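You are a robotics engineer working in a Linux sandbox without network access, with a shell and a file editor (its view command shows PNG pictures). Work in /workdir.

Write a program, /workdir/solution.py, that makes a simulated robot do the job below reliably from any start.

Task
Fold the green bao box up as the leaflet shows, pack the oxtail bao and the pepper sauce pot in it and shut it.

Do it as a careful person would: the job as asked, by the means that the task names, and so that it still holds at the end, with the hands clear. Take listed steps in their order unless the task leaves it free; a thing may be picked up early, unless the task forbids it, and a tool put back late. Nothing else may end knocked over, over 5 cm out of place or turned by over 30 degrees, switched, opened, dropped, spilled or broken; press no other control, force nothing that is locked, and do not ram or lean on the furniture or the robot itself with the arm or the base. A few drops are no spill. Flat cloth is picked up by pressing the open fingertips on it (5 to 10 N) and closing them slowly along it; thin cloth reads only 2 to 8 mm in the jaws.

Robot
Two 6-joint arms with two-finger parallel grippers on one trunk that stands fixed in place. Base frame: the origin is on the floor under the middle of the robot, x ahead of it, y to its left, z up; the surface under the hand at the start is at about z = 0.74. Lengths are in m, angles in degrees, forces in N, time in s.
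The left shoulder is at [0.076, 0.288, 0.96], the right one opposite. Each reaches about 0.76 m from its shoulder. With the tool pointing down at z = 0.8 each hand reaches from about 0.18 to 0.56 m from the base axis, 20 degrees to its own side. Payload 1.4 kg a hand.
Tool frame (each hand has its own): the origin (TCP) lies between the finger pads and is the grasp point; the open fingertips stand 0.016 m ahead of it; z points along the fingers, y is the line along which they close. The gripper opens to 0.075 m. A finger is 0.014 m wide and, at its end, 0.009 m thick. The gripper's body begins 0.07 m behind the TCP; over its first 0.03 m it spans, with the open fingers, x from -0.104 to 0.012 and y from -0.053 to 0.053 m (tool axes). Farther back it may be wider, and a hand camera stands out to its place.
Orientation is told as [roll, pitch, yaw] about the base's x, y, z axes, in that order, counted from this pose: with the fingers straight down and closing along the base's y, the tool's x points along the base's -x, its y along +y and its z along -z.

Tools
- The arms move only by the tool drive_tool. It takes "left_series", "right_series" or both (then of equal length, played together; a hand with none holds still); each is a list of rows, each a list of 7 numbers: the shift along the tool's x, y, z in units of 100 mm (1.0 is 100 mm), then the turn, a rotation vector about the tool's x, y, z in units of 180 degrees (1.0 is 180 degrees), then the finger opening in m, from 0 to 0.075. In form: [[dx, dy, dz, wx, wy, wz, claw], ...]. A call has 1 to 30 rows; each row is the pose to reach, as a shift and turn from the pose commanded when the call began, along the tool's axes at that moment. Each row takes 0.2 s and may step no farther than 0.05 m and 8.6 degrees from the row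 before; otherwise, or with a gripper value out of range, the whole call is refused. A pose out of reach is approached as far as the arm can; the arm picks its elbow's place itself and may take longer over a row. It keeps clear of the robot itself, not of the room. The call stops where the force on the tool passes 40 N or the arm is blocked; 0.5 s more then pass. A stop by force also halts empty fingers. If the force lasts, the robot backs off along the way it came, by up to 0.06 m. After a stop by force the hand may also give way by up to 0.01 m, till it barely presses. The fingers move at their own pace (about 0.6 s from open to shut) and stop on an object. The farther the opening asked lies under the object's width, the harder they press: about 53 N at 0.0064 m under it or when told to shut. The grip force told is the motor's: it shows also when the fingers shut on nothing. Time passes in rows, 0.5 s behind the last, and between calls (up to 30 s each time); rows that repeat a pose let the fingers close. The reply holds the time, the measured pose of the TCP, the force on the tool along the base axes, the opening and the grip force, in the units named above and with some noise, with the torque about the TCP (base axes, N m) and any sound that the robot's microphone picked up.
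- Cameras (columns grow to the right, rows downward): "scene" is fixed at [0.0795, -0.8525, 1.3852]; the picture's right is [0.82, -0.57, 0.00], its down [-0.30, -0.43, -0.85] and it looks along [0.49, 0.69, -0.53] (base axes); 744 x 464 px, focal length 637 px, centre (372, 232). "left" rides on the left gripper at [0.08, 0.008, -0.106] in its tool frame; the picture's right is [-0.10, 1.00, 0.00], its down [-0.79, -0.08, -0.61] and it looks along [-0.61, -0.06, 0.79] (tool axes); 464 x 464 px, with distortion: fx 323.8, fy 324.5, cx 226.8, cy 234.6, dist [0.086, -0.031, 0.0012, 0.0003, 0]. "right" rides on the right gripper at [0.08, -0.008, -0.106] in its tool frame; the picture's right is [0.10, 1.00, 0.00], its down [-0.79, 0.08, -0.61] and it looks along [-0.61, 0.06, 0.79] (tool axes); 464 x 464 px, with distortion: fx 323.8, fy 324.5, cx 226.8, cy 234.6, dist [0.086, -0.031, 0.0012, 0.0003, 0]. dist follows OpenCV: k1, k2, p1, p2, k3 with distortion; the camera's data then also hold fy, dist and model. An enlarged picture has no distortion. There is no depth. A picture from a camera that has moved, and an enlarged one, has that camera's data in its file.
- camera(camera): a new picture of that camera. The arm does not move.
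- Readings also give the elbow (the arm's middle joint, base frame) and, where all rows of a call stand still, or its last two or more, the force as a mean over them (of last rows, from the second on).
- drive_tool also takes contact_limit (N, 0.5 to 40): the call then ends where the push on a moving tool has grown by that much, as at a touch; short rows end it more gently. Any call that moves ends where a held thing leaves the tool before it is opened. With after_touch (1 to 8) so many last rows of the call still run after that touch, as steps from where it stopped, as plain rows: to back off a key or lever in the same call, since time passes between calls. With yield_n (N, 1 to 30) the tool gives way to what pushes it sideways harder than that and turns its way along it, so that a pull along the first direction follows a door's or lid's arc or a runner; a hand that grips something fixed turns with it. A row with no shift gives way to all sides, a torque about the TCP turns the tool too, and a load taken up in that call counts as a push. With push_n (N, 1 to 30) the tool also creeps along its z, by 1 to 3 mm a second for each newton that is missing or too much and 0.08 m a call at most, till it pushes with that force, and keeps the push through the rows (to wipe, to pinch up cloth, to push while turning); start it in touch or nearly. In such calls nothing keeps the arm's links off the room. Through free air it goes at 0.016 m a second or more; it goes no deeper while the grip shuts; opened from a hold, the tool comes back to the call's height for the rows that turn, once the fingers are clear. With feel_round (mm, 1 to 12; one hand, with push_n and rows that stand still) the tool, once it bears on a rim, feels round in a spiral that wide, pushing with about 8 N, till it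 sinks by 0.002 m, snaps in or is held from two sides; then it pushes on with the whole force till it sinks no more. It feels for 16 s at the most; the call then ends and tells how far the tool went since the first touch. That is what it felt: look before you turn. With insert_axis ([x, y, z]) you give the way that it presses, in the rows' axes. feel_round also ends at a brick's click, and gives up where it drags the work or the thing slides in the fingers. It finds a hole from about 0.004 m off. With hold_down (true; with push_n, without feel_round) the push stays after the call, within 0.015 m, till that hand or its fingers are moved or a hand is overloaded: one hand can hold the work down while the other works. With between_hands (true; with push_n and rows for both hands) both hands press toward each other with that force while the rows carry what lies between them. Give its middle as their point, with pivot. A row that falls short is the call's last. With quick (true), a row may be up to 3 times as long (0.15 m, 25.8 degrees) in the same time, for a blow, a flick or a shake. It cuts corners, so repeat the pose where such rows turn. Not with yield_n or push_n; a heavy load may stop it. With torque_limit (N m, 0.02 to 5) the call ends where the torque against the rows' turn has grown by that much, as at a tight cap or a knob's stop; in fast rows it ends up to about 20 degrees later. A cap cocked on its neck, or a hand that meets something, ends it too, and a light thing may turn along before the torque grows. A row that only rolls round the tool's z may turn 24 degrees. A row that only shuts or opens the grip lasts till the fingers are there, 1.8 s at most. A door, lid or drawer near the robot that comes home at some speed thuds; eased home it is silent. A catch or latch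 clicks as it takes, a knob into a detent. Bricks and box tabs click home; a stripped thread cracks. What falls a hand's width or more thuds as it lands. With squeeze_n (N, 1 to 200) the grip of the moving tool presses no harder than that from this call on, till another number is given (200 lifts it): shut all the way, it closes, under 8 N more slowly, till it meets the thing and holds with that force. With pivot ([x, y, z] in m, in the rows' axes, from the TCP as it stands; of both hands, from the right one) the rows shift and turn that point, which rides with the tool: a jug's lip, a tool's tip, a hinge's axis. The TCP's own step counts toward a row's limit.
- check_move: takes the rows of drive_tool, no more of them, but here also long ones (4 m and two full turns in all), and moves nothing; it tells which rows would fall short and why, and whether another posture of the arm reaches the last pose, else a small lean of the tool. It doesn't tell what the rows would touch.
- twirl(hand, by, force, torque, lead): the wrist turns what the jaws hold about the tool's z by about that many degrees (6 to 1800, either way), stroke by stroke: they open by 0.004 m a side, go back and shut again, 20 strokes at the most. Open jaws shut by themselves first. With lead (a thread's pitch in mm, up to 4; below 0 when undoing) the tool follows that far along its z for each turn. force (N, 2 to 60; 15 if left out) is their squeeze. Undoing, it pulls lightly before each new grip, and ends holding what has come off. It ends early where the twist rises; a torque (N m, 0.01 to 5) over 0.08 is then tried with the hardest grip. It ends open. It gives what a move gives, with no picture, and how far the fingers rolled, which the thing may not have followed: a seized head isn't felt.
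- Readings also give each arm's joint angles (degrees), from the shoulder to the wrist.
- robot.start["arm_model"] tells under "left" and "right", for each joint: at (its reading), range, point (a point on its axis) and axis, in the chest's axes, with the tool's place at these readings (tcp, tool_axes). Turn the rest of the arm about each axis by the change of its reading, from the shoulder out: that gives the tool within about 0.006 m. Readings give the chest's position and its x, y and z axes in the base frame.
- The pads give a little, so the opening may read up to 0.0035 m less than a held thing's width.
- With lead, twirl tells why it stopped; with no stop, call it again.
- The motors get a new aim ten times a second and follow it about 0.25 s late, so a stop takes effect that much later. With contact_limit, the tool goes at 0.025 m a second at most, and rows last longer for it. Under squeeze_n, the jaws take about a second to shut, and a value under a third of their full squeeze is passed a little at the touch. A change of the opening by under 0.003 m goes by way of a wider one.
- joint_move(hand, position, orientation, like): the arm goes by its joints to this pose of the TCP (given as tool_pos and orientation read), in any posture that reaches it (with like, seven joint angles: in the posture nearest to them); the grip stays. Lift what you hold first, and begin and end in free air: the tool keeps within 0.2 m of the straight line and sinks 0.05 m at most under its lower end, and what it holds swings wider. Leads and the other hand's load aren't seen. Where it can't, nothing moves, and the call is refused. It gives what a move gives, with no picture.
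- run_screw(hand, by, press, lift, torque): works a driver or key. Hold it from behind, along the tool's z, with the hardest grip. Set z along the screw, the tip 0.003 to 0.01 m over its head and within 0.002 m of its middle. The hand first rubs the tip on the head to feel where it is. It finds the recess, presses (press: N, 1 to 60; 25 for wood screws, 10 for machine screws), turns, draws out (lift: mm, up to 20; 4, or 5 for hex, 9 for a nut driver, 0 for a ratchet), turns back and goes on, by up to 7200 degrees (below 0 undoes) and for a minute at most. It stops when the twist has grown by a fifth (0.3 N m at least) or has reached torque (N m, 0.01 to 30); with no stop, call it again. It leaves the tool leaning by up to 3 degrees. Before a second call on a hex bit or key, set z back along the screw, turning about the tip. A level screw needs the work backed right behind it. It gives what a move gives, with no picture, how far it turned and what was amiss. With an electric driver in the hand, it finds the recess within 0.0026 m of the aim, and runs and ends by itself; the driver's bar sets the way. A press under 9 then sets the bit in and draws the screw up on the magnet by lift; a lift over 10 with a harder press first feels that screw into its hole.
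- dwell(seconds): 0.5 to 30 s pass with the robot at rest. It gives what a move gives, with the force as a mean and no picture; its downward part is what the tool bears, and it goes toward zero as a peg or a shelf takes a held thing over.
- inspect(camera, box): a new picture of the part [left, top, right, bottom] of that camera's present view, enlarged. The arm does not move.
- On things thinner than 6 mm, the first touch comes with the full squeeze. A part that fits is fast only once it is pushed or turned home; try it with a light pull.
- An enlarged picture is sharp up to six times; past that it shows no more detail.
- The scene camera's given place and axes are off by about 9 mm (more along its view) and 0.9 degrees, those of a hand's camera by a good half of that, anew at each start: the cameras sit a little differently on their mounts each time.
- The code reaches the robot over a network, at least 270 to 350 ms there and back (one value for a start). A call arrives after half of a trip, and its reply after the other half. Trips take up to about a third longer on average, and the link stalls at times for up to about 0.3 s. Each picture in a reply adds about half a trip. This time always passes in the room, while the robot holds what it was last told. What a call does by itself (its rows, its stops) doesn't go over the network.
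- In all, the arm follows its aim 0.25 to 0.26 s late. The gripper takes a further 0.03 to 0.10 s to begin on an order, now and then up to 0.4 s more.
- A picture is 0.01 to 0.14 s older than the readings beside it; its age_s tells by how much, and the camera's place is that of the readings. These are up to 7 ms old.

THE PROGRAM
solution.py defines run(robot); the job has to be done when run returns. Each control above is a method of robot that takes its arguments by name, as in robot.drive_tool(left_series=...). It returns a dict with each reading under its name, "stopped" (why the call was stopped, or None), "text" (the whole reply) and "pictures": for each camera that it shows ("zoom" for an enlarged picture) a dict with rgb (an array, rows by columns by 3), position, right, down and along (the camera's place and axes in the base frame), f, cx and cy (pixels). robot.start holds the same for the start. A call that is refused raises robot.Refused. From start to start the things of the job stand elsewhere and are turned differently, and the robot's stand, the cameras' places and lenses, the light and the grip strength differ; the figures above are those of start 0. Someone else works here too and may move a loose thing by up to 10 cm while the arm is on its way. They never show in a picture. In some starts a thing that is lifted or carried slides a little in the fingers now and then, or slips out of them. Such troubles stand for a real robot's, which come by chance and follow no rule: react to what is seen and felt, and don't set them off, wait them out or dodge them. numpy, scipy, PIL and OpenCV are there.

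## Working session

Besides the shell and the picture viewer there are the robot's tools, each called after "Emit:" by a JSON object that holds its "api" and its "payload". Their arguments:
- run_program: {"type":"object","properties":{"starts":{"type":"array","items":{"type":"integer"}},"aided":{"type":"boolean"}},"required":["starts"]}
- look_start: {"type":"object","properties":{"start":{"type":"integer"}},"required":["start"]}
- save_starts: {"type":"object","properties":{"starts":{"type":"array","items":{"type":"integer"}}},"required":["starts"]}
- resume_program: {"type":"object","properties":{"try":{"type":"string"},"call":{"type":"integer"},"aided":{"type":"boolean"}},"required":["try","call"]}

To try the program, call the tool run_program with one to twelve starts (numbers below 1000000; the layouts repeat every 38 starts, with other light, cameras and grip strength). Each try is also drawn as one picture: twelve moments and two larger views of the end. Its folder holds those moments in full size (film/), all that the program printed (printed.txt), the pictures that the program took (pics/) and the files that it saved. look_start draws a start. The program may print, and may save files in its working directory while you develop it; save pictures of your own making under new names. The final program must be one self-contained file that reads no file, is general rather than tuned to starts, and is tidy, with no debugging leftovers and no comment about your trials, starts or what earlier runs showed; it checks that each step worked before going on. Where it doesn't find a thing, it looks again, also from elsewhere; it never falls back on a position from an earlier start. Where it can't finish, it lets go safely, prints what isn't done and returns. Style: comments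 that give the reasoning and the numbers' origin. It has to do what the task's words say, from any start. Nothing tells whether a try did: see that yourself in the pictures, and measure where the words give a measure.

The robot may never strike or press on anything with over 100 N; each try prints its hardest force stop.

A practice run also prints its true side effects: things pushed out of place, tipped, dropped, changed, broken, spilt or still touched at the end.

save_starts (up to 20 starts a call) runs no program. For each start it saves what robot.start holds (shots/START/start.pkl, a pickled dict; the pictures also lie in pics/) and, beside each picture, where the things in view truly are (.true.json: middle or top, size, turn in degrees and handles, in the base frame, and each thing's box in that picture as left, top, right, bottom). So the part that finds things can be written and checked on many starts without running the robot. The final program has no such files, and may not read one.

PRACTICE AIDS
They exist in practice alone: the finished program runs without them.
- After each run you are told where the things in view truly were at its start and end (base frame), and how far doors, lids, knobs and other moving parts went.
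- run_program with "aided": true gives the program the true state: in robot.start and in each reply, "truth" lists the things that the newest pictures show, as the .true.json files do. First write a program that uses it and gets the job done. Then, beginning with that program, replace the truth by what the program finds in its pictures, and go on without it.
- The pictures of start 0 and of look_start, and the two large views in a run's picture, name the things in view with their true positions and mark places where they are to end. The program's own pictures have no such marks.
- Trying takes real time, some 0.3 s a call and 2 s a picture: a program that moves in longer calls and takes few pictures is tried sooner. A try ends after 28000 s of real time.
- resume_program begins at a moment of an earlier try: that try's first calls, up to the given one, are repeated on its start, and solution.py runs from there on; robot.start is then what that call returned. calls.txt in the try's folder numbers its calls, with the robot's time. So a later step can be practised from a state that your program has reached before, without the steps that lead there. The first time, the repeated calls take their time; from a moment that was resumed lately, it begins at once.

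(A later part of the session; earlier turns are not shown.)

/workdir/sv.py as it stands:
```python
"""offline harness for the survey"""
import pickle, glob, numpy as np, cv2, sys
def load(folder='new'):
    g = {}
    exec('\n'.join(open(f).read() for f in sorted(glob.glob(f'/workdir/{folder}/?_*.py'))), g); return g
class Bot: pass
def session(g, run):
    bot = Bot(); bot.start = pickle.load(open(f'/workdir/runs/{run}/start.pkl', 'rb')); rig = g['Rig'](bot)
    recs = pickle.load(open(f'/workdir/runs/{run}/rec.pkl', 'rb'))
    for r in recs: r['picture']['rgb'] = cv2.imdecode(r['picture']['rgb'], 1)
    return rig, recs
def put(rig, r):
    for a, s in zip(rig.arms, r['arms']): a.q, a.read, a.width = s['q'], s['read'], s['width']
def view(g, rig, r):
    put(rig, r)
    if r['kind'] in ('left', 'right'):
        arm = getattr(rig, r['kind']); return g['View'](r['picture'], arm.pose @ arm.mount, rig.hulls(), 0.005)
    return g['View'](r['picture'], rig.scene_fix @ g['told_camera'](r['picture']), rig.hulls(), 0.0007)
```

```bash
cd /workdir; cat new/g_track.py; cat dev/spy.py; cat mk.py ed.py; ls dev
```

```text
# ---------------------------------------------------------------- following the box in pictures
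# A state is the box's x, y (mm) and heading, then the creases' angles. The 5 mm strip on top of a side
# wall is too narrow to be seen by itself, so its angle counts with the inner wall's.

FREE = [name for name in CREASES if not name.endswith("top")]
SLOT = {name: 3 + number for number, name in enumerate(FREE)}
SCANS = [{"back": range(0, 101, 7)}, {"front": range(0, 101, 7)},
         {"lid": (-15, 0, 15, 30, 45, 60, 72, 83, 94), "tuck": (0, 45, 70, 95)}]
for side_ in SIDES:
    SCANS += [{side_ + " outer": range(0, 91, 18), side_ + " inner": (0, 30, 70, 112, 150, 180)}]
    SCANS += [{side_ + part: range(0, 113, 8)} for part in (" back ear", " front ear", " wing")]


def to_state(box, folds):
    return np.array([*box[:2, 3] * 1000, heading(box)] + [
        folds[name] + (folds[name[:-5] + "top"] if name.endswith("inner") else 0) for name in FREE])


def from_state(state):
    folds = dict(zip(FREE, state[3:]))
    for side in SIDES:
        outer = np.clip(folds[side + " outer"], -2, 91)
        curl = min(folds[side + " inner"], 180 if outer > 70 else 130)      # only the tabs hold it right round
        top = np.interp(curl, (0, 30, 112, 180), (0, 6, 39, 87))       # its share, as the wall comes to rest
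        folds.update({side + " outer": outer, side + " top": top, side + " inner": curl - top})
        for ear in (side + " back ear", side + " front ear"):
            if outer > 25:         # the ears are then shut in
                folds[ear] = np.clip(folds[ear], 75 + outer / 6, 105 - outer / 6)
    return lying(*state[:2] / 1000, state[2]), folds


class Shape:
    """The card in a state: its panels' frames and its rims, in the base frame."""

    def __init__(self, state):
        box, folds = from_state(state)
        self.frames = box @ np.array(list(panel_frames(folds).values()))
        turns, shifts = self.frames[RIMS.panel, :3, :3], self.frames[RIMS.panel, :3, 3]
        self.point = np.einsum("nij,nj->ni", turns, RIMS.point) + shifts
        self.along, self.normal = np.einsum("nij,nj->ni", turns, RIMS.along), turns[:, :, 2]
        # A cut edge always shows, a crease only as far as it is bent.
        self.shows = np.r_[1, np.clip(np.abs([folds[name] for name in CREASES]) / 90, 0, 0.6)][RIMS.crease]

    def facing(self, eye):
        """The rims of the faces that are turned to an eye."""
        return self.point + CARD / 2 * np.sign(((eye - self.point) * self.normal).sum(1))[:, None] * self.normal

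    def in_sight(self, eye):
        """Which rim points no panel hides from an eye."""
        flat = (np.vstack([self.point, eye]) - self.frames[:, None, :3, 3]) @ self.frames[:, :3, :3]
        panel, rim = np.nonzero(flat[:, :-1, 2] * np.sign(flat[:, -1:, 2]) < -0.001)
        point, eye = flat[panel, rim], flat[panel, -1]
        pierced = point + (eye - point) * point[:, 2:] / (point[:, 2:] - eye[:, 2:])
        return np.bincount(rim[panel_at(pierced) == panel], minlength=len(self.point)) == 0


class Evidence:
    """What a view says of a shape: where there is card, and where there are edges of each direction."""

    def __init__(self, view, box):
        self.view, self.eye, self.told = view, view.camera[:3, 3], view.camera
        self.mm = 1000 * np.linalg.norm(self.eye - box[:3, 3]) / view.f[0]       # a pixel's size at the box
        self.card = cv2.resize(np.where(view.blocked, 0, 2 * view.card - 1).astype(np.float32),
                               None, fx=0.5, fy=0.5, interpolation=cv2.INTER_AREA)
        self.logs = cv2.GaussianBlur(np.log(view.rgb + 15), (0, 0), 0.7)
        down, right = np.gradient(self.logs, axis=(0, 1))
        slopes = [np.linalg.norm(right * np.cos(a) + down * np.sin(a), axis=2) for a in np.arange(8) * np.pi / 8]
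        self.edges = []
        for k in range(8):       # grain and shadows change by under 0.04 a pixel
            edge = np.clip((slopes[k] - 1.2 * slopes[k - 4] - 0.03) / 0.08, 0, 1) * ~view.blocked
            self.edges.append(cv2.GaussianBlur(cv2.dilate(edge, np.ones((5, 5))), (0, 0), 1.5))
        self.edges = np.array(self.edges)

    def rims(self, shape):
        """Of the rim points that this view shows: their numbers, pixels, normals and weights in mm."""
        uv = self.view.pixels(shape.point)
        normals, length = image_normals(uv, self.view.pixels(shape.point + shape.along))
        shown = shape.in_sight(self.eye) & (sample(self.view.blocked, uv[None], 1.0)[0] == 0) & (shape.shows > 0.1)
        weight = np.minimum(length * self.mm, 8) * shape.shows
        return np.flatnonzero(shown), uv[shown], normals[shown], weight[shown]

    def area(self, shape, green=1.0):
        """The mm2 of green that a shape covers, at the given worth, less the mm2 of all else."""
        def cells(frame, outline):
            return ((self.view.pixels(apply(frame, outline)) - 0.5) * 8).astype(np.int32)

        mask = np.zeros(self.card.shape, np.uint8)
        for frame, (*_, outline) in zip(shape.frames, PANELS.values()):
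            cv2.fillPoly(mask, [cells(frame, outline)], 1, shift=4)
        lid = shape.frames[NAMES.index("lid")]
        if apply(inv(lid), self.eye)[2] < 0:       # its outside is printed in other colours
            cv2.fillPoly(mask, [cells(lid, PANELS["lid"][3])], 0, shift=4)
        return np.minimum(self.card[mask > 0], green).sum() * (2 * self.mm) ** 2

    def score(self, shape):
        """In mm of rim: an edge that is there gains 0.7, one that is not loses 0.3.

        Green counts for little, since a glossy table mirrors the card.
        """
        shown, uv, normals, weight = self.rims(shape)
        a, b = cKDTree(uv).query_pairs(6, output_type="ndarray").T       # rims on one line share its edge
        along = np.abs((normals[a, ::-1] * [1, -1] * (uv[b] - uv[a])).sum(1)) * self.mm
        twins = (np.abs((normals[a] * normals[b]).sum(1)) > 0.9) & (along < (weight / shape.shows[shown])[a] / 2)
        weight = weight / (1 + np.bincount(np.r_[a[twins], b[twins]], minlength=len(uv)))
        direction = np.round(np.arctan2(normals[:, 1], normals[:, 0]) * 8 / np.pi).astype(int) % 8
        column, row = np.round(uv).astype(int).T
        return weight @ (self.edges[direction, row, column] - 0.3) + self.area(shape, 0.15) / 10


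def refine(evidence, state, reaches=(7, 4, 2.5)):
    """Gauss-Newton from the rims to the nearest edges; each camera may turn within its play.

    Gives the state and the share of the visible rim that lies on an edge.
    """
    spread = np.r_[5, 5, 3, [8] * len(FREE), np.repeat([e.view.play for e in evidence], 3)]
    x = first = np.r_[state, np.zeros(3 * len(evidence))]
    count = len(state)

    def pixels(x):
        shape = Shape(x[:count])
        return [e.view.pixels(shape.facing(e.eye), e.told @ pose(rot(turn)))
                for e, turn in zip(evidence, x[count:].reshape(-1, 3))]

    for reach in reaches:
        now, shape, rows = pixels(x), Shape(x[:count]), []
        nudged = [pixels(x + step) for step in np.diag(spread / 50)]
        for k, e in enumerate(evidence):
            shown, _, normals, weight = e.rims(shape)
            if len(shown):
                uv = now[k][shown]
                offset, step = find_edges(e.view, uv, normals, reach, lambda line: np.linalg.norm(
                    sample(e.logs, line + normals[:, None]) - sample(e.logs, line - normals[:, None]), axis=2))
                slopes = np.array([((other[k][shown] - uv) * normals).sum(1) * 50 for other in nudged]).T
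                rows.append(np.c_[slopes, offset, weight, np.clip((step - 0.06) / 0.15, 0, 1)])
        if not rows:
            return state, 0.0
        rows = np.vstack(rows)
        J, (offset, weight, strength), change = rows[:, :-3], rows[:, -3:].T, np.zeros(len(x))
        for _ in range(6):       # 10 mm of rim count as one measurement, good to a pixel
            w = weight / 10 * strength / (1 + ((offset - J @ change) / (reach / 3)) ** 2)
            change = np.linalg.solve((J.T * w) @ J + np.eye(len(x)), (J.T * w) @ offset - (x - first) / spread)
        x = x + change * spread
    for e, turn in zip(evidence, x[count:].reshape(-1, 3)):
        e.view.camera = e.told @ pose(rot(turn))
    return x[:count], np.average(strength * (np.abs(offset - J @ change) < 1.5), weights=weight)


def track(views, box, seen, expected, scans):
    """The box's pose and creases that explain the views best, and how well they do (0 to 1)."""
    evidence = [Evidence(view, box) for view in views]
    guesses = np.array([to_state(box, expected), to_state(box, seen)])

    def score(state):       # a crease leaves both of its guesses only for good reasons
        shape, off = Shape(state), np.abs(state - guesses)[:, 3:]
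        doubt = np.minimum(np.minimum(off[0], off[1] + 3), 30 + 0.2 * off[0]).sum()
        return sum(e.score(shape) for e in evidence) - 1.5 * doubt

    def overlap(state):     # coarse, but it leads to a box that has been moved far
        return sum(e.area(Shape(state)) for e in evidence)

    def climb(state, slots, sizes, score=score):
        best = score(state)
        for size in sizes:
            for _ in range(8):
                before = best
                for step in np.eye(len(state))[slots] * np.r_[1, 1, 0.5, [1] * len(FREE)] * size:
                    for option in (state + step, state - step):
                        value = score(option)
                        if value > best:
                            best, state = value, option
                            break
                if best == before:
                    break
        return state

    starts = [*guesses, *(climb(guess, [0, 1, 2], (40, 15, 6), overlap) for guess in guesses)]
    state = max((climb(start, [0, 1, 2], (12, 4)) for start in starts), key=score)
    for _ in range(3):
        before = state
        for scan in scans:
            slots = [SLOT[name] for name in scan]
            options = np.tile(state, (np.prod([len(angles) for angles in scan.values()]), 1))
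            options[:, slots] = list(product(*scan.values()))
            state = max([climb(start, slots, (4,)) for start in (state, max(options, key=score))], key=score)
        state, quality = refine(evidence, climb(state, [0, 1, 2], (4,)))
        if np.abs(state - before).max() < 10:
            break
    return *from_state(state), quality


def see(rig):
    """Fit the box's pose and creases to fresh pictures from the scene camera and the hands that are free."""
    free = [arm for arm in rig.arms if is_home(arm)]
    frames = panel_frames(rig.folds)
    points = apply(rig.box, np.vstack([apply(frames[name], PANELS[name][3]) for name in NAMES]))
    views = [rig.look(arm, 0.003) for arm in free]
    if rig.scene_known:        # as told, it is centimetres off at the table and would only mislead
        views.append(rig.look_down(points))
    scans = [] if rig.flat else SCANS
    box, folds, quality = track(views, rig.box, rig.seen, rig.folds, scans)
    if quality < 0.6 or gap(box, rig.box)[0] > 0.04:       # a good fit has 0.7 to 0.95 of its rim on edges
        for arm in free:
            rig.settle({arm: pose(None, 0.07 * UP) @ beside(arm)})
            views.append(rig.look(arm))
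            home(rig, arm)
        if rig.scene_known:
            views.append(rig.look_down())
        box, folds, quality = track(views, box, rig.seen, rig.folds, scans)
        if quality < 0.4:
            raise Failure("the box was not recognised")
    strayed = (np.array(gap(box, rig.box)) > (0.02, 7)).any()
    rig.box, rig.folds, rig.seen = box, folds, dict(folds)
    if strayed and len(free) < 2:
        raise Stopped("the box has moved under the hand that holds it")
import pickle, time, sys, os, glob
_LOG, _SUM = open('log.txt', 'w'), open('sum.txt', 'w')
_T0 = time.time()
def _fmt(a): return ' '.join(str(np.round(x, 4).tolist() if isinstance(x, np.ndarray) else round(float(x), 3) if isinstance(x, (float, np.floating)) else x) for x in a)
def L(*a): print(_fmt(a), file=_LOG, flush=True)
def S(*a): L('==', *a); print('#%d' % _SPY[0].n, _fmt(a), file=_SUM, flush=True)
_SPY = [None]; USE_TRUTH = set(); KEEP = True
def _name(n):
    n = n.replace('green bao box', '').strip(); n = {'front wall': 'front', 'back wall': 'back'}.get(n, n)
    for a, b in ((' outer wall', ' outer'), (' inner wall', ' inner'), (' wall top', ' top'), (' lid wing', ' wing')): n = n.replace(a, b)
    return 'tuck' if 'tuck' in n else n
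def _truth(r): return {_name(t['name']): t for t in r.get('truth', [])}
_REF = {'': ('centre', (0, 0)), 'front': ('pivot', (-56, 0)), 'back': ('pivot', (56, 0)), 'left outer': ('pivot', (0, 90.7)), 'right outer': ('pivot', (0, -90.7))}
def _true_box(t):
    A = np.array([p for n, (k, p) in _REF.items() if n in t]) / 1000; B = np.array([t[n][k][:2] for n, (k, p) in _REF.items() if n in t])
    if len(A) < 3: return lying(*t['']['centre'][:2], t['']['yaw'] + 90) if '' in t else None
    a, b = A - A.mean(0), B - B.mean(0); h = np.degrees(np.arctan2((a[:, 0] * b[:, 1] - a[:, 1] * b[:, 0]).sum(), (a * b).sum()))
    return lying(*(B.mean(0) - rz(h)[:2, :2] @ A.mean(0)), h)
def short(n): return ''.join(w[0] for w in n.split()) if n not in ('lid', 'tuck', 'back', 'front') else n
def angles(f, old=None): return ' '.join('%s=%.0f' % (short(n), f[n]) for n in CREASES if n in f and abs(f[n] - (old or {}).get(n, 0)) > 1.9)
def xyh(T): return '(%.0f,%.0f,%.1f)' % (T[0, 3] * 1000, T[1, 3] * 1000, heading(T))
_STD = set(['stopped', 'stops so far', 'text', 'time', 'chest position', 'chest axes', 'truth', 'pictures'] + [s + k for s in ('left', 'right') for k in ('_tool_pos', '_orientation', '_force', '_mean force', '_wrist_torque', '_grip_width', '_finger_force', '_joint angles', '_elbow', " joints allow a turn about the tool's z of")])
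def _where():
    f = sys._getframe(2); out = []
    while f:
        if f.f_code.co_name not in ('play', 'move', 'settle', 'swing', 'call', '<module>', 'run', 'attempt', 'repeat', '<lambda>', 'wrapped'): out.append('%s:%d' % (f.f_code.co_name, f.f_lineno))
        f = f.f_back
    return out[0]
class Spy:
    def __init__(self, robot):
        self.r = robot; self.start = robot.start; self.Refused = robot.Refused; self.n = 0; self.known = {}; self.when = {}; self.rig = None
        self.step = ''; self.gauge = np.eye(4); self.shown = {}; self.tb = None; self.shown_box = np.eye(4); self.time = 0; self.spots = {}; self.take(robot.start); _SPY[0] = self
    def take(self, r):
        t = _truth(r); self.known.update(t); self.when.update({n: self.n for n in t}); self.time = r.get('time', self.time)
        b = _true_box(t)
        if b is not None: self.tb = b
        for n, th in t.items():
            if n in ('oxtail bao', 'pepper sauce pot'):
                now = np.r_[th['centre'], th['tilt'] / 1000]
                if n not in self.spots or np.abs(now - self.spots[n]).max() > 0.006: L('      ', n, th['centre'], th['yaw'], th['tilt']); self.spots[n] = now
    def folds(self): return {n: t['now'] for n, t in self.known.items() if 'now' in t and n in CREASES}
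    def __getattr__(self, name):
        def call(**kw):
            r = getattr(self.r, name)(**kw); self.n += 1; self.take(r)
            extra = {k: v for k, v in r.items() if k not in _STD}
            if name == 'check_move': L('#%d' % self.n, 'check', r['text'][:150])
            if name == 'drive_tool':
                out = []
                for a in self.rig.arms:
                    if a.side + '_series' in kw:
                        a.update(r); B = self.gauge @ self.tb if self.tb is not None else self.rig.box if self.rig.box is not None else np.eye(4)
                        out += [a.side[0].upper(), np.round(apply(inv(B) @ a.pose, [0, 0, TIP]) * 1000).astype(int), 'F', np.round(B[:3, :3].T @ r[a.side + '_force']).astype(int), 'w%.1f' % (a.width * 1000)]
                f = self.folds(); out.append(angles(f, self.shown)); self.shown.update({n: v for n, v in f.items() if abs(v - self.shown.get(n, 0)) > 1.9})
                if self.tb is not None and (np.array(gap(self.tb, self.shown_box)) > (0.0015, 0.8)).any(): out.append('box' + xyh(self.tb)); self.shown_box = self.tb
                if '' in _truth(r) and self.known['']['tilt'] > 1: out.append('TILT %d' % self.known['']['tilt'])
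                L('#%d' % self.n, _where(), *out)
                if extra or r['stopped']: S('   ', _where(), r['stopped'], str(extra)[:200])
            return r
        return call
def png(name, view): cv2.imwrite('s_%03d_%s.png' % (_SPY[0].n, name), np.clip(view.rgb, 0, 255).astype(np.uint8)[..., ::-1])
_View = View.__init__
def _init(self, picture, camera, hulls=(), play=0.005): _View(self, picture, camera, hulls, play); self.raw = (picture, hulls)
View.__init__ = _init
def packed(v):
    p = dict(v.raw[0]); p['rgb'] = cv2.imencode('.png', np.ascontiguousarray(p['rgb']))[1]
    return p, v.camera, v.raw[1], v.play
_track = track
def track(views, box, seen, expected, scans):
    spy = _SPY[0]; aided = spy.tb is not None
    d = dict(views=[packed(v) for v in views], box=box, seen=dict(seen), expected=dict(expected), step=getattr(spy, 'step', ''))
    if aided:
        fresh = {n: t for n, t in spy.known.items() if spy.when[n] > spy.n - len(views)}; tb = _true_box(fresh)
        tb = spy.gauge @ (spy.tb if tb is None else tb); tf = {**expected, **spy.folds()}
        d.update(true_box=tb, true_folds=tf, fresh=list(fresh))
    t0 = time.process_time(); got = _track(views, box, seen, expected, scans); t0 = time.process_time() - t0; d['got'] = got
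    if KEEP: pickle.dump(d, open('see_%03d.pkl' % spy.n, 'wb'))
    if 'box' in USE_TRUTH: got = tb, tf, 1.0
    note = ''
    if aided and 'box' not in USE_TRUTH:
        e = gap(got[0], tb); bad = ' '.join('%s:%.0f' % (short(n), tf[n]) for n in CREASES if n in fresh and abs(tf[n] - got[1][n]) > 3.5)
        note = '| err %.1f %.1f' % (e[0] * 1000, e[1]) + (' TRUE ' + bad if bad else '')
    S('  see', xyh(got[0]), angles(got[1], seen), 'q%.0f' % (got[2] * 100), note, *(['%.0fs' % t0] if t0 > 6 else []))
    return got
_find_item = find_item
def find_item(view, item, low, high):
    spy = _SPY[0]; got = _find_item(view, item, low, high); name = 'oxtail bao' if item.name == 'bao' else 'pepper sauce pot'; true = None
    if spy.when.get(name) == spy.n: t = spy.known[name]; true = spy.gauge @ pose(rz(t['yaw']), t['centre'][:2] + [TABLE])
    if KEEP: pickle.dump(dict(view=packed(view), item=item.name, low=low, high=high, true=true, z=spy.known.get(name, {}).get('centre')), open('item_%03d.pkl' % spy.n, 'wb'))
    (S if true is None or got[1] < item.sure + 0.05 or gap(true, got[0])[0] > 0.009 else L)('  item', item.name, xyh(got[0]), got[1], 'true', xyh(true) if true is not None else None)
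    if 'items' in USE_TRUTH: return (true, 1.0) if true is not None else (got[0], 0.0)
    return got
_survey = survey
def survey(rig, earlier=()):
    r = _survey(rig, earlier); spy = _SPY[0]
    if spy.tb is not None: spy.gauge = rig.box @ inv(spy.tb)
    S('survey', len(r[-1][1]), xyh(rig.box), 'true', xyh(spy.tb) if spy.tb is not None else '', 'scene fix', np.round(gap(rig.scene_fix @ rig.box, rig.box), 3))
    return r
_find_blank = find_blank
def find_blank(view, turns):
    r = _find_blank(view, turns); (S if r[1] < 0.8 else L)('   find_blank', xyh(r[0]), r[1]); return r
_ls = least_squares
def least_squares(f, x0, **kw):
    r = _ls(f, x0, **kw)
    if len(x0) > 50:
        e = r.fun[len(x0):]; L('   calib n', len(e), 'rms', np.sqrt(np.mean(e ** 2)), 'max', np.abs(e).max(), 'prior', np.abs(r.fun[:len(x0)]).max(), 'nfev', r.nfev)
        if len(e) > 100 and kw['loss'] == 'cauchy': S('   calib med', np.median(np.abs(e)) * 1.48, 'over 6:', int((np.abs(e) > 6).sum()), 'max', np.abs(e).max(), 'prior', np.abs(r.fun[:len(x0)]).max())
    return r
_fit_camera = fit_camera
def fit_camera(view, box):
    c = view.camera; n = _fit_camera(view, box); L('   fit_camera', n, np.round(gap(c, view.camera), 3)); return n
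def checkpoint(rig):
    spy = _SPY[0]
    pickle.dump(dict(arms=[a.__dict__ for a in rig.arms], rig={k: getattr(rig, k) for k in ('scene_fix', 'scene_known', 'box', 'place', 'folds', 'seen', 'locked', 'flat')}, n=spy.n, time=spy.time, gauge=spy.gauge, known=spy.known, stage=spy.stage, items=[i.place for i in spy.items]), open('state_%03d.pkl' % spy.n, 'wb'))
_attempt = attempt
def attempt(rig, step, *arguments):
    spy = _SPY[0]; checkpoint(rig); spy.step = step.__name__ + ' ' + ' '.join(a.side for a in arguments if hasattr(a, 'side')); S(spy.step, 't=%.0f real=%.0f' % (spy.time, time.time() - _T0))
    _attempt(rig, step, *arguments)
_retreat = retreat
def retreat(rig, tries=3):
    S('  RETREAT', repr(sys.exc_info()[1])[:120]); _retreat(rig, tries)
_repeat = repeat; MAX_TRIES = 9
def repeat(rig, what, done, step, *arguments, tries=4): _repeat(rig, what, done, step, *arguments, tries=min(tries, MAX_TRIES))
def begin(robot):
    spy = Spy(robot)
    if robot.start.get('time', 0) > 0:
        folder = '/workdir/runs/' + open('/workdir/dev/resume.txt').read().split()[0]
        d = min((pickle.load(open(f, 'rb')) for f in glob.glob(folder + '/state_*.pkl')), key=lambda d: abs(d['time'] - robot.start['time']))
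        spy.start = pickle.load(open(folder + '/start.pkl', 'rb')); rig = Rig(spy); spy.n = d['n']; spy.gauge = d['gauge']; spy.known = {**d['known'], **spy.known}; spy.when = dict.fromkeys(spy.known, 0)
        rig.__dict__.update(d['rig']); spy.items = things_to_pack(rig); spy.stage = d['stage']
        for i, p in zip(spy.items, d['items']): i.place = p
        for a, own in zip(rig.arms, d['arms']):
            a.__dict__.update(own); old = a.read; a.update(robot.start)
            if gap(old, a.read)[0] > 0.004: a.command = a.read @ inv(old) @ a.command; a.lost = True
        spy.rig = rig; S('resumed', d['n'], d['time'], robot.start['time']); see(rig)
    else:
        spy.rig = rig = Rig(spy); spy.items = things_to_pack(rig); spy.stage = 0
    pickle.dump({k: v for k, v in spy.start.items()}, open('start.pkl', 'wb'))
    return spy, rig
LAST_STAGE = 99
def run(robot):
    spy, rig = begin(robot)
    try:
        for spy.stage in range(spy.stage, min(len(STAGES), LAST_STAGE + 1)):
            checkpoint(rig); S('STAGE', STAGES[spy.stage][0]); STAGES[spy.stage][1](rig, spy.items)
        S('DONE', 't=%.0f real=%.0f cpu=%.0f' % (spy.time, time.time() - _T0, time.process_time()))
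    except (Failure, robot.Refused) as e:
        S('FAILED', repr(e), 't=%.0f real=%.0f' % (spy.time, time.time() - _T0))
        try: retreat(rig)
        except Failure as e: S('retreat failed', e)
    except Exception:
        import traceback; S('CRASH', ' | '.join('%s:%d' % (f.name, f.lineno) for f in traceback.extract_tb(sys.exc_info()[2])), repr(sys.exc_info()[1]))
"""mk.py [dev extra.py ...]: new/?_*.py (+ dev files) -> solution.py"""
import sys, glob
parts=[open(f).read().strip() for f in sorted(glob.glob('/workdir/new/?_*.py'))]+[open(f'/workdir/dev/{n}.py').read().strip() for n in sys.argv[1:]]
src='\n\n\n'.join(parts)+'\n'
compile(src,'solution.py','exec'); open('/workdir/solution.py','w').write(src); print(src.count('\n'),'lines')
def sub(f,a,b):
    import glob
    f=glob.glob('/workdir/new/'+f+'_*.py')[0] if len(f)==1 else '/workdir/'+f
    s=open(f).read(); assert s.count(a)==1,(f,a,s.count(a)); open(f,'w').write(s.replace(a,b))
def between(f,a,b,new):
    import glob
    f=glob.glob('/workdir/new/'+f+'_*.py')[0] if len(f)==1 else '/workdir/'+f
    s=open(f).read(); i=s.index(a); j=s.index(b,i+1) if b else len(s); open(f,'w').write(s[:i]+new+s[j:])
faults.py
faults.txt
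lock
once.py
only0.py
rec.py
resume.txt
spy.py
truth.py
twice.py
```

```bash
cd /workdir; ls runs/094_start34 runs/094_start34/pics | head -120 | tr '\n' ' '; echo; cut -c1-150 runs/094_start34/calls.txt | head -70; cat tile.py; ls shots | tr '\n' ' '
```

```text
runs/094_start34: calls.txt film film.png pics printed.txt solution.py  runs/094_start34/pics: 000_left.json 000_left.png 000_right.json 000_right.png 000_scene.json 000_scene.png 002_scene.json 002_scene.png 003_zoom.json 003_zoom.png 006_left.json 006_left.png 008_left.json 008_left.png 011_left.json 011_left.png 013_left.json 013_left.png 017_right.json 017_right.png 020_right.json 020_right.png 022_right.json 022_right.png 025_right.json 025_right.png 027_right.json 027_right.png 030_right.json 030_right.png 032_right.json 032_right.png 035_right.json 035_right.png 037_zoom.json 037_zoom.png 038_scene.json 038_scene.png 039_zoom.json 039_zoom.png 042_left.json 042_left.png 044_left.json 044_left.png 047_left.json 047_left.png 049_left.json 049_left.png 053_right.json 053_right.png 056_right.json 056_right.png 058_right.json 058_right.png 061_right.json 061_right.png 063_right.json 063_right.png 066_right.json 066_right.png 068_right.json 068_right.png 071_right.json 071_right.png 073_zoom.json 073_zoom.png 074_scene.json 074_scene.png 075_zoom.json 075_zoom.png 077_left.json 077_left.png 080_left.json 080_left.png 082_left.json 082_left.png 085_left.json 085_left.png 089_right.json 089_right.png 091_right.json 091_right.png 093_right.json 093_right.png 096_right.json 096_right.png 098_right.json 098_right.png 100_right.json 100_right.png 103_right.json 103_right.png 105_right.json 105_right.png 107_zoom.json 107_zoom.png 
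1 2.6 s drive_tool
2 2.9 s camera
3 3.6 s inspect
4 8.3 s drive_tool
5 8.6 s camera
6 12.8 s drive_tool
7 13.2 s camera
8 17.0 s drive_tool
9 17.3 s camera
10 20.4 s drive_tool
11 20.7 s camera
12 26.3 s drive_tool
13 29.8 s drive_tool
14 30.2 s camera
15 33.7 s drive_tool
16 34.1 s camera
17 37.0 s drive_tool
18 37.4 s camera
19 40.3 s drive_tool
20 40.7 s camera
21 43.6 s drive_tool
22 44.0 s camera
23 47.0 s drive_tool
24 47.3 s camera
25 50.2 s drive_tool
26 50.5 s camera
27 53.6 s drive_tool
28 54.0 s camera
29 58.0 s drive_tool
30 58.3 s inspect
31 58.9 s camera
32 59.7 s inspect
33 64.4 s drive_tool
34 64.7 s camera
35 69.1 s drive_tool
36 69.5 s camera
37 73.4 s drive_tool
38 73.8 s camera
39 76.8 s drive_tool
40 77.1 s camera
41 82.5 s drive_tool
42 86.0 s drive_tool
43 86.3 s camera
44 90.0 s drive_tool
45 90.3 s camera
46 93.2 s drive_tool
47 93.5 s camera
48 96.5 s drive_tool
49 96.8 s camera
50 99.8 s drive_tool
51 100.1 s camera
52 103.0 s drive_tool
53 103.4 s camera
54 106.3 s drive_tool
55 106.7 s camera
56 109.8 s drive_tool
57 110.1 s camera
58 114.0 s drive_tool
59 114.3 s inspect
60 114.9 s camera
61 115.7 s inspect
62 120.3 s drive_tool
63 120.7 s camera
64 125.2 s drive_tool
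65 125.5 s camera
66 129.2 s drive_tool
67 129.6 s camera
68 132.6 s drive_tool
69 132.9 s camera
70 138.7 s drive_tool
import sys,pickle,glob
from PIL import Image, ImageDraw
# tile.py cols height files...
cols=int(sys.argv[1]); h=int(sys.argv[2]); fs=sys.argv[3:]
ims=[Image.open(f).convert('RGB') for f in fs]
ims=[i.resize((round(i.width*h/i.height),h),Image.LANCZOS) for i in ims]
rows=[list(zip(ims,fs))[k:k+cols] for k in range(0,len(ims),cols)]
W=Image.new('RGB',(max(sum(i.width for i,_ in r) for r in rows),h*len(rows)))
d=ImageDraw.Draw(W)
for k,r in enumerate(rows):
    x=0
    for i,f in r: W.paste(i,(x,k*h)); d.text((x+3,k*h+2),f.split('/')[-1][:-4],fill=(255,255,0)); x+=i.width
W.save('/workdir/v/a.png')
0 1 10 11 114 115 116 117 118 119 12 120 121 122 123 124 125 126 127 128 129 13 130 131 132 133 134 135 136 137 138 139 14 140 141 142 143 144 145 15 16 17 177 178 18 19 2 215 216 253 254 291 292 3 38 39 4 40 41 5 6 7 8 9 
```

```bash
cd /workdir; cat sv5.py | head -60; cat dry2.py; cat t_lock.py; cat ti.py; cat ti2.py
```

```text
# replay the recorded surveys through new/
from sv import *
from multiprocessing import Pool
import time
def one(run):
    g = load(); cv2.setNumThreads(1); rig, recs = session(g, run); true = recs[-1]['tb']; log = []; gap = g['gap']; left = list(recs)
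    class Out(Exception): pass
    def take(kinds):
        for r in left:
            if r['kind'] in kinds: left[:] = [x for x in left if x is not r]; return view(g, rig, r)
        raise Out
    rig.swing = lambda t: None
    rig.look = lambda arm, play=0.005: take([arm.side]); rig.look_down = lambda points=None: take(['scene'] if points is None else ['zoom'])
    for a in rig.arms: a.margin = lambda T, a=a: 10 if any(r['kind'] == a.side for r in left) else 0
    g['SURVEY'] = g['SURVEY'] + g['SURVEY'][:2]
    fc, cal, cm, ls, fb = g['fit_camera'], g['calibrate'], g['card_moved'], g['least_squares'], g['find_blank']
    def fit_camera(v, box): c = v.camera; n = fc(v, box); e = gap(c, v.camera); log.append('%d(%.0f,%.1f)' % (n, e[0] * 1000, e[1])); return n
    def calibrate(rig, s): r = cal(rig, s); d = (r[0] - true)[:2, 3] * 1000; log.append('\n     CAL %d err %.0f,%.0f,%.1f expl %.2f\n    ' % (len(s[-1][1]), *d, g['heading'](g['inv'](true) @ r[0]), r[1])); return r
    def card_moved(a, b):
        same = (a.card == b.card) | a.blocked | b.blocked; log.append('moved %d of %d' % (np.sum(~g['grown'](same, 1)), a.card.sum())); return cm(a, b)
    def least_squares(f, x0, **kw):
        r = ls(f, x0, **kw)
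        if len(x0) > 50 and kw['loss'] == 'cauchy': e = r.fun[len(x0) + 6:]; log.append('[cost %.0f med %.2f max %.1f prior %.1f anchor %.1f]' % (r.cost, np.median(np.abs(e)) * 1.48, np.abs(e).max(), np.abs(r.fun[:len(x0)]).max(), np.abs(r.fun[len(x0):len(x0) + 6]).max()))
        return r
    def find_blank(v, t): r = fb(v, t); log.append('fb%.2f' % r[1]); return r
    g.update(fit_camera=fit_camera, calibrate=calibrate, card_moved=card_moved, least_squares=least_squares, find_blank=find_blank); t0 = time.process_time()
    try: g['survey'](rig); told = g['told_camera'](recs[0]['picture']); e = gap(rig.scene_fix @ told, told); log.append('OK scene %s %.0f mm %.1f deg' % (rig.scene_known, e[0] * 1000, e[1]))
    except Out: log.append('FAILED')
    return run + ' cpu %.0f: ' % (time.process_time() - t0) + ' '.join(log)
if __name__ == '__main__':
    runs = [f.split('/')[-2] for f in sorted(glob.glob('runs/%s*/rec.pkl' % sys.argv[1]))]
    for line in Pool().map(one, runs): print(line)
"""Dry run of the whole chain in new/: joint margins, trunk, card (transit rows), items, arm against arm."""
import sys, glob, numpy as np
import clear as C
from dry import Dry
from lib import shot, shot_truth
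G={}
for f in sorted(glob.glob('/workdir/new/?_*.py')): exec(compile(open(f).read().replace('length) < 0.014','length) < 9'),f,'exec'),G)
globals().update({k:v for k,v in G.items() if not k.startswith('__')})
class D2(Dry):
    def __init__(s,start,warn=3): Dry.__init__(s,dict(G,Arm=C.Arm),start,warn); s.rig=None; s.items=[]; s.check=False; s.hook=D2.row; s.worst={}
    def where(s):
        f=sys._getframe(); out=[]
        while f:
            if '/new/' in f.f_code.co_filename and f.f_code.co_name not in ('play','move','attempt','repeat','<lambda>'): out.append('%s:%d'%(f.f_code.co_name,f.f_lineno))
            f=f.f_back
        return ' < '.join(out[:3])
    def note(s,kind,mm,what,lim):
        if mm<lim and mm<s.worst.get(kind,(999,))[0]: s.worst[kind]=(mm,what)
    def row(s):
        for side in s.moving:
            T,w,q=s.T[side],s.w[side],s.q[side]
            P=C.all_parts(side,T,w,q); N=[n for n,v in P.items() if n not in('upper','elbow','fore') for _ in v]; V=np.vstack([v for n,v in P.items() if n not in('upper','elbow','fore')])
            d=V[:,0]-np.interp(np.abs(V[:,1]),(0.17,0.3),(0.175,0.05)); s.note(side+' trunk',d.min()*1000,N[d.argmin()]+str(np.round(V[d.argmin()],2)),0)
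            if not s.check: continue
            w_=s.where()
            if s.transit and "drag" not in w_:
                c=C.clearance(side,T,w,C.card_points(s.rig.folds,s.rig.box),True,q); n=min(c,key=lambda k:c[k][0]+(99 if c[k][1]=='table' else 0)); s.note(side+' card',c[n][0],n+'-'+c[n][1],6)
            for it in s.items:
                if it.place is not None and it.arm.side==side and not any(k in w_ for k in ('pick_up','put_down','park','pack')):
                    t=np.linspace(0,6.28,16); Q=np.array([it.place[:3,3]+[r*np.cos(a),r*np.sin(a),z] for a in t for r,z in ((it.half_axes[0]+.006,.03),(.02,.042))])
                    c=C.clearance(side,T,w,(Q,np.zeros(len(Q),int)),True,q); n=min(c,key=lambda k:c[k][0]+(999 if c[k][1]=='table' else 0))
                    if c[n][1]!='table': s.note(side+' item',c[n][0],n,20)
        if s.check and np.linalg.norm(s.T['left'][:3,3]-s.T['right'][:3,3])<0.33:
            b=C.between(s.T['left'],s.w['left'],s.T['right'],s.w['right']).split(); s.note('arms',float(b[1]),b[0],15)
    def drive_tool(s,**kw):
        s.moving=[k for k in s.arms if k+'_series' in kw]; s.worst={}
        r=Dry.drive_tool(s,**kw)
        if s.worst: print('#%d'%s.n,{k:'%.0f %s'%v for k,v in s.worst.items()},s.where())
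        for k in s.arms: r[k+'_grip_width']=max(s.w[k],s.held.get(k,0.0011))
        if 'lock_side' in s.where():
            for k in s.moving: r[k+'_grip_width']=max(s.w[k],0.0063)
            if kw.get('squeeze_n')==6 and len(kw[s.moving[0]+'_series'])<10: r['heard']='click'
        return r
    def check_move(s,**k): return {'text':''}
    held={}; transit=False
def fresh(k=0,box=None,check=True):
    robot=D2(shot(k)); rig=Rig(robot); robot.rig=rig; rig.box=rig.place=box
    rig.settle({a:Aim(aside(rig,a),OPEN) for a in rig.arms}); home(rig); robot.check=check
    for a in rig.arms: a.lost=False
    return rig
def nosee(rig): rig.seen=dict(rig.folds)
G['see']=nosee
_settle=Rig.settle
def settle(self,paths,**o): self.robot.transit=True; self.move(paths,hold=1,**o); self.robot.transit=False
Rig.settle=settle
def sight(view,item,middle,reach,doubt=0):
    if item.place is None or reach==0.06 or reach==0.13: item.place=pose(rz(-60),np.r_[middle[:2],TABLE])
    D2.held={item.arm.side:item.width}; return True
G['sight']=sight; Rig.look=lambda *a,**k:None; Rig.look_down=lambda *a,**k:None
def chain(rig,stages,dx=0,dy=0,dh=0):
    items=things_to_pack(rig); rig.robot.items=items
    for it in items: it.place=pose(rz(40),it.parking)
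    G['bring_to_place']=lambda rig,slack=1: setattr(rig,'box',lying(rig.place[0,3]+dx,rig.place[1,3]+dy,heading(rig.place)+dh))
    rig.place=BACK_PLACE
    for name,stage in STAGES[1:]:
        G['bring_to_place'](rig); rig.robot.check=name[:9] in stages or any(s in name for s in stages); t=rig.robot.time
        print('==',name); stage(rig,items); rig.robot.held={}; print('   %.0f s'%(rig.robot.time-t))
        if 'pack' in name: rig.robot.items=[]
if __name__=='__main__':
    if sys.argv[4:]: G['STIFFNESS']=STIFFNESS*1e3
    a=[float(v) for v in sys.argv[1:4]]
    chain(fresh(0,BACK_PLACE),sys.argv[4:],*a)
import glob, re, sys
for f in sorted(glob.glob('runs/0[789]*/log.txt')):
    if f[5:8] < sys.argv[1]: continue
    st = {}; rows = []; out = []
    for l in open(f):
        if l.startswith('#'):
            before = dict(st)
            for k, v in re.findall(r'(\w+)=(-?\d+)', l): st[k] = int(v)
            m = re.match(r'#(\d+) lock_side:\d+ ([LR]) \[(.*?)\] F \[(.*?)\] w([\d.]+)', l)
            if m:
                p = [int(v) for v in m[3].split(',')]; F = [int(v) for v in m[4].split(',')]; s = m[2].lower()
                if float(m[5]) < 9 and F[2] > 8: rows.append('(x%d z%d F%d t%d f%d b%d)' % (p[0], p[2], F[2], st.get(s + 't', 0), st.get('front', 0), st.get('back', 0))); side = s
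            elif rows: print(f[5:-8], side, ' '.join(rows)); rows = []
        elif 'heard' in l and rows: rows.append('CLICK' * l.count('click'))
import sys,os,glob,pickle,time
from lib import *
G=load_new('a','b','c','d','e','g','k','m') if False else None
def build(v=''):
    src='\n'.join(open(f).read() for f in sorted(glob.glob('new/?_*.py')))
    for pair in filter(None,v.split(';;')):
        a,b=pair.split('=>'); assert a in src,a; src=src.replace(a,b)
    G={}; exec(src,G); return G
class R: left=right=None
def load(G,f):
    d=pickle.load(open(f,'rb')); p,cam,hulls,play=d['view']; p=dict(p); p['rgb']=cv2.imdecode(p['rgb'],1)
    d['V']=G['View'](p,cam,hulls,play); d['I']=[i for i in G['things_to_pack'](R) if i.name==d['item']][0]; return d
if __name__=='__main__':
    G=build(sys.argv[2] if sys.argv[2:] else ''); tiles=[]
    for f in sorted(glob.glob(os.environ.get('PAT','runs/0[78]*/item_*.pkl'))):
        if pickle.load(open(f,'rb'))['item']!=sys.argv[1]: continue
        d=load(G,f); T,s=G['find_item'](d['V'],d['I'],d['low'],d['high']); t=d['true']; v=d['V']
        e='' if t is None else '%5.1f %5.1f %5.1f'%(*(T[:2,3]-t[:2,3])*1000,(G['heading'](T)-G['heading'](t)+90)%180-90)
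        print(len(tiles),f[5:-4].replace('start','').replace('item_',''),'%.2f'%s,e,'h=%.2f'%(v.camera[2,3]-0.74))
        c=(t if t is not None else T)[:2,3]
        im,known=v.from_above(v.rgb,d['I'].height,c-0.075,c+0.0749,0.001); im=np.clip(im,0,255).astype(np.uint8)[...,::-1].copy(); im[~known]//=2
        a=np.linspace(0,6.28,24); P=G['apply'](T,np.c_[np.c_[np.cos(a),np.sin(a)]*d['I'].half_axes,a*0])[:,:2]
        for p in (P-c+0.075)*1000: cv2.circle(im,(int(p[1]),int(p[0])),1,(255,0,255),-1)
        cv2.putText(im,'%d %.2f'%(len(tiles),s),(2,12),0,0.45,(0,255,255),1); tiles.append(im[:150,:150])
    while len(tiles)%11: tiles.append(tiles[0]*0)
    if os.path.exists('v/a.png'): os.remove('v/a.png')
    cv2.imwrite('v/a.png',np.vstack([np.hstack(tiles[k:k+11]) for k in range(0,len(tiles),11)]))
from ti import *
def one(f):
    d=load(G,f); v=d['V']; t=d['true']; T,s=G['find_item'](v,d['I'],d['low'],d['high'])
    if t is None: return f,np.nan,s,np.zeros(3)
    c=t[:2,3]; T,s=G['find_item'](v,d['I'],d['low'],d['high'])
    e=np.r_[(T[:2,3]-c)*1000,(G['heading'](T)-G['heading'](t)+90)%180-90 if not d['I'].round else 0]
    # hide the item and see what else scores, anywhere
    P=G['apply'](t,G['corners']((-.043,.043) if not d['I'].round else (-.026,.026),(-.028,.028),(0,0.043)))
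    m=np.zeros(v.blocked.shape,np.uint8); cv2.fillConvexPoly(m,cv2.convexHull(v.pixels(P).astype(np.int32)),1); v.blocked=v.blocked|(m>0)
    sg=1 if d['item']=='bao' else -1
    return f,s,G['find_item'](v,d['I'],np.array([0.09,sg*0.25-0.33]),np.array([0.77,sg*0.25+0.33]))[1],e
fs=[f for f in sorted(glob.glob(os.environ.get('PAT','runs/0[78]*/item_*.pkl'))) if pickle.load(open(f,'rb'))['item'][:3]==sys.argv[1]]
from multiprocessing import Pool
cv2.setNumThreads(1)
for v in sys.argv[2:]:
    G=build(v)
    with Pool(2) as p: R=p.map(one,fs)
    s=np.array([r[1] for r in R]); o=np.array([r[2] for r in R]); E=np.array([r[3] for r in R]); good=(np.abs(E[:,:2]).max(1)<10)&~np.isnan(s)
    print('==',v); print('true low',[(k,round(s[k],2)) for k in np.argsort(np.where(good,s,9))[:12]]); print('false high',[(k,round(o[k],2)) for k in np.argsort(-o)[:6]])
    print('wrong',[(k,round(s[k],2)) for k in np.flatnonzero(~good&~np.isnan(s))],'err',np.abs(E[good]).mean(0).round(1),np.abs(E[good]).max(0).round(1))
```

```bash
cd /workdir; cd runs/094_start34/pics; python3 /workdir/tile.py 5 300 002_scene.png 003_zoom.png 006_left.png 008_left.png 011_left.png 013_left.png 017_right.png 020_right.png 022_right.png 025_right.png 027_right.png 030_right.png 032_right.png 035_right.png 037_zoom.png; nproc
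```

```text
2
```

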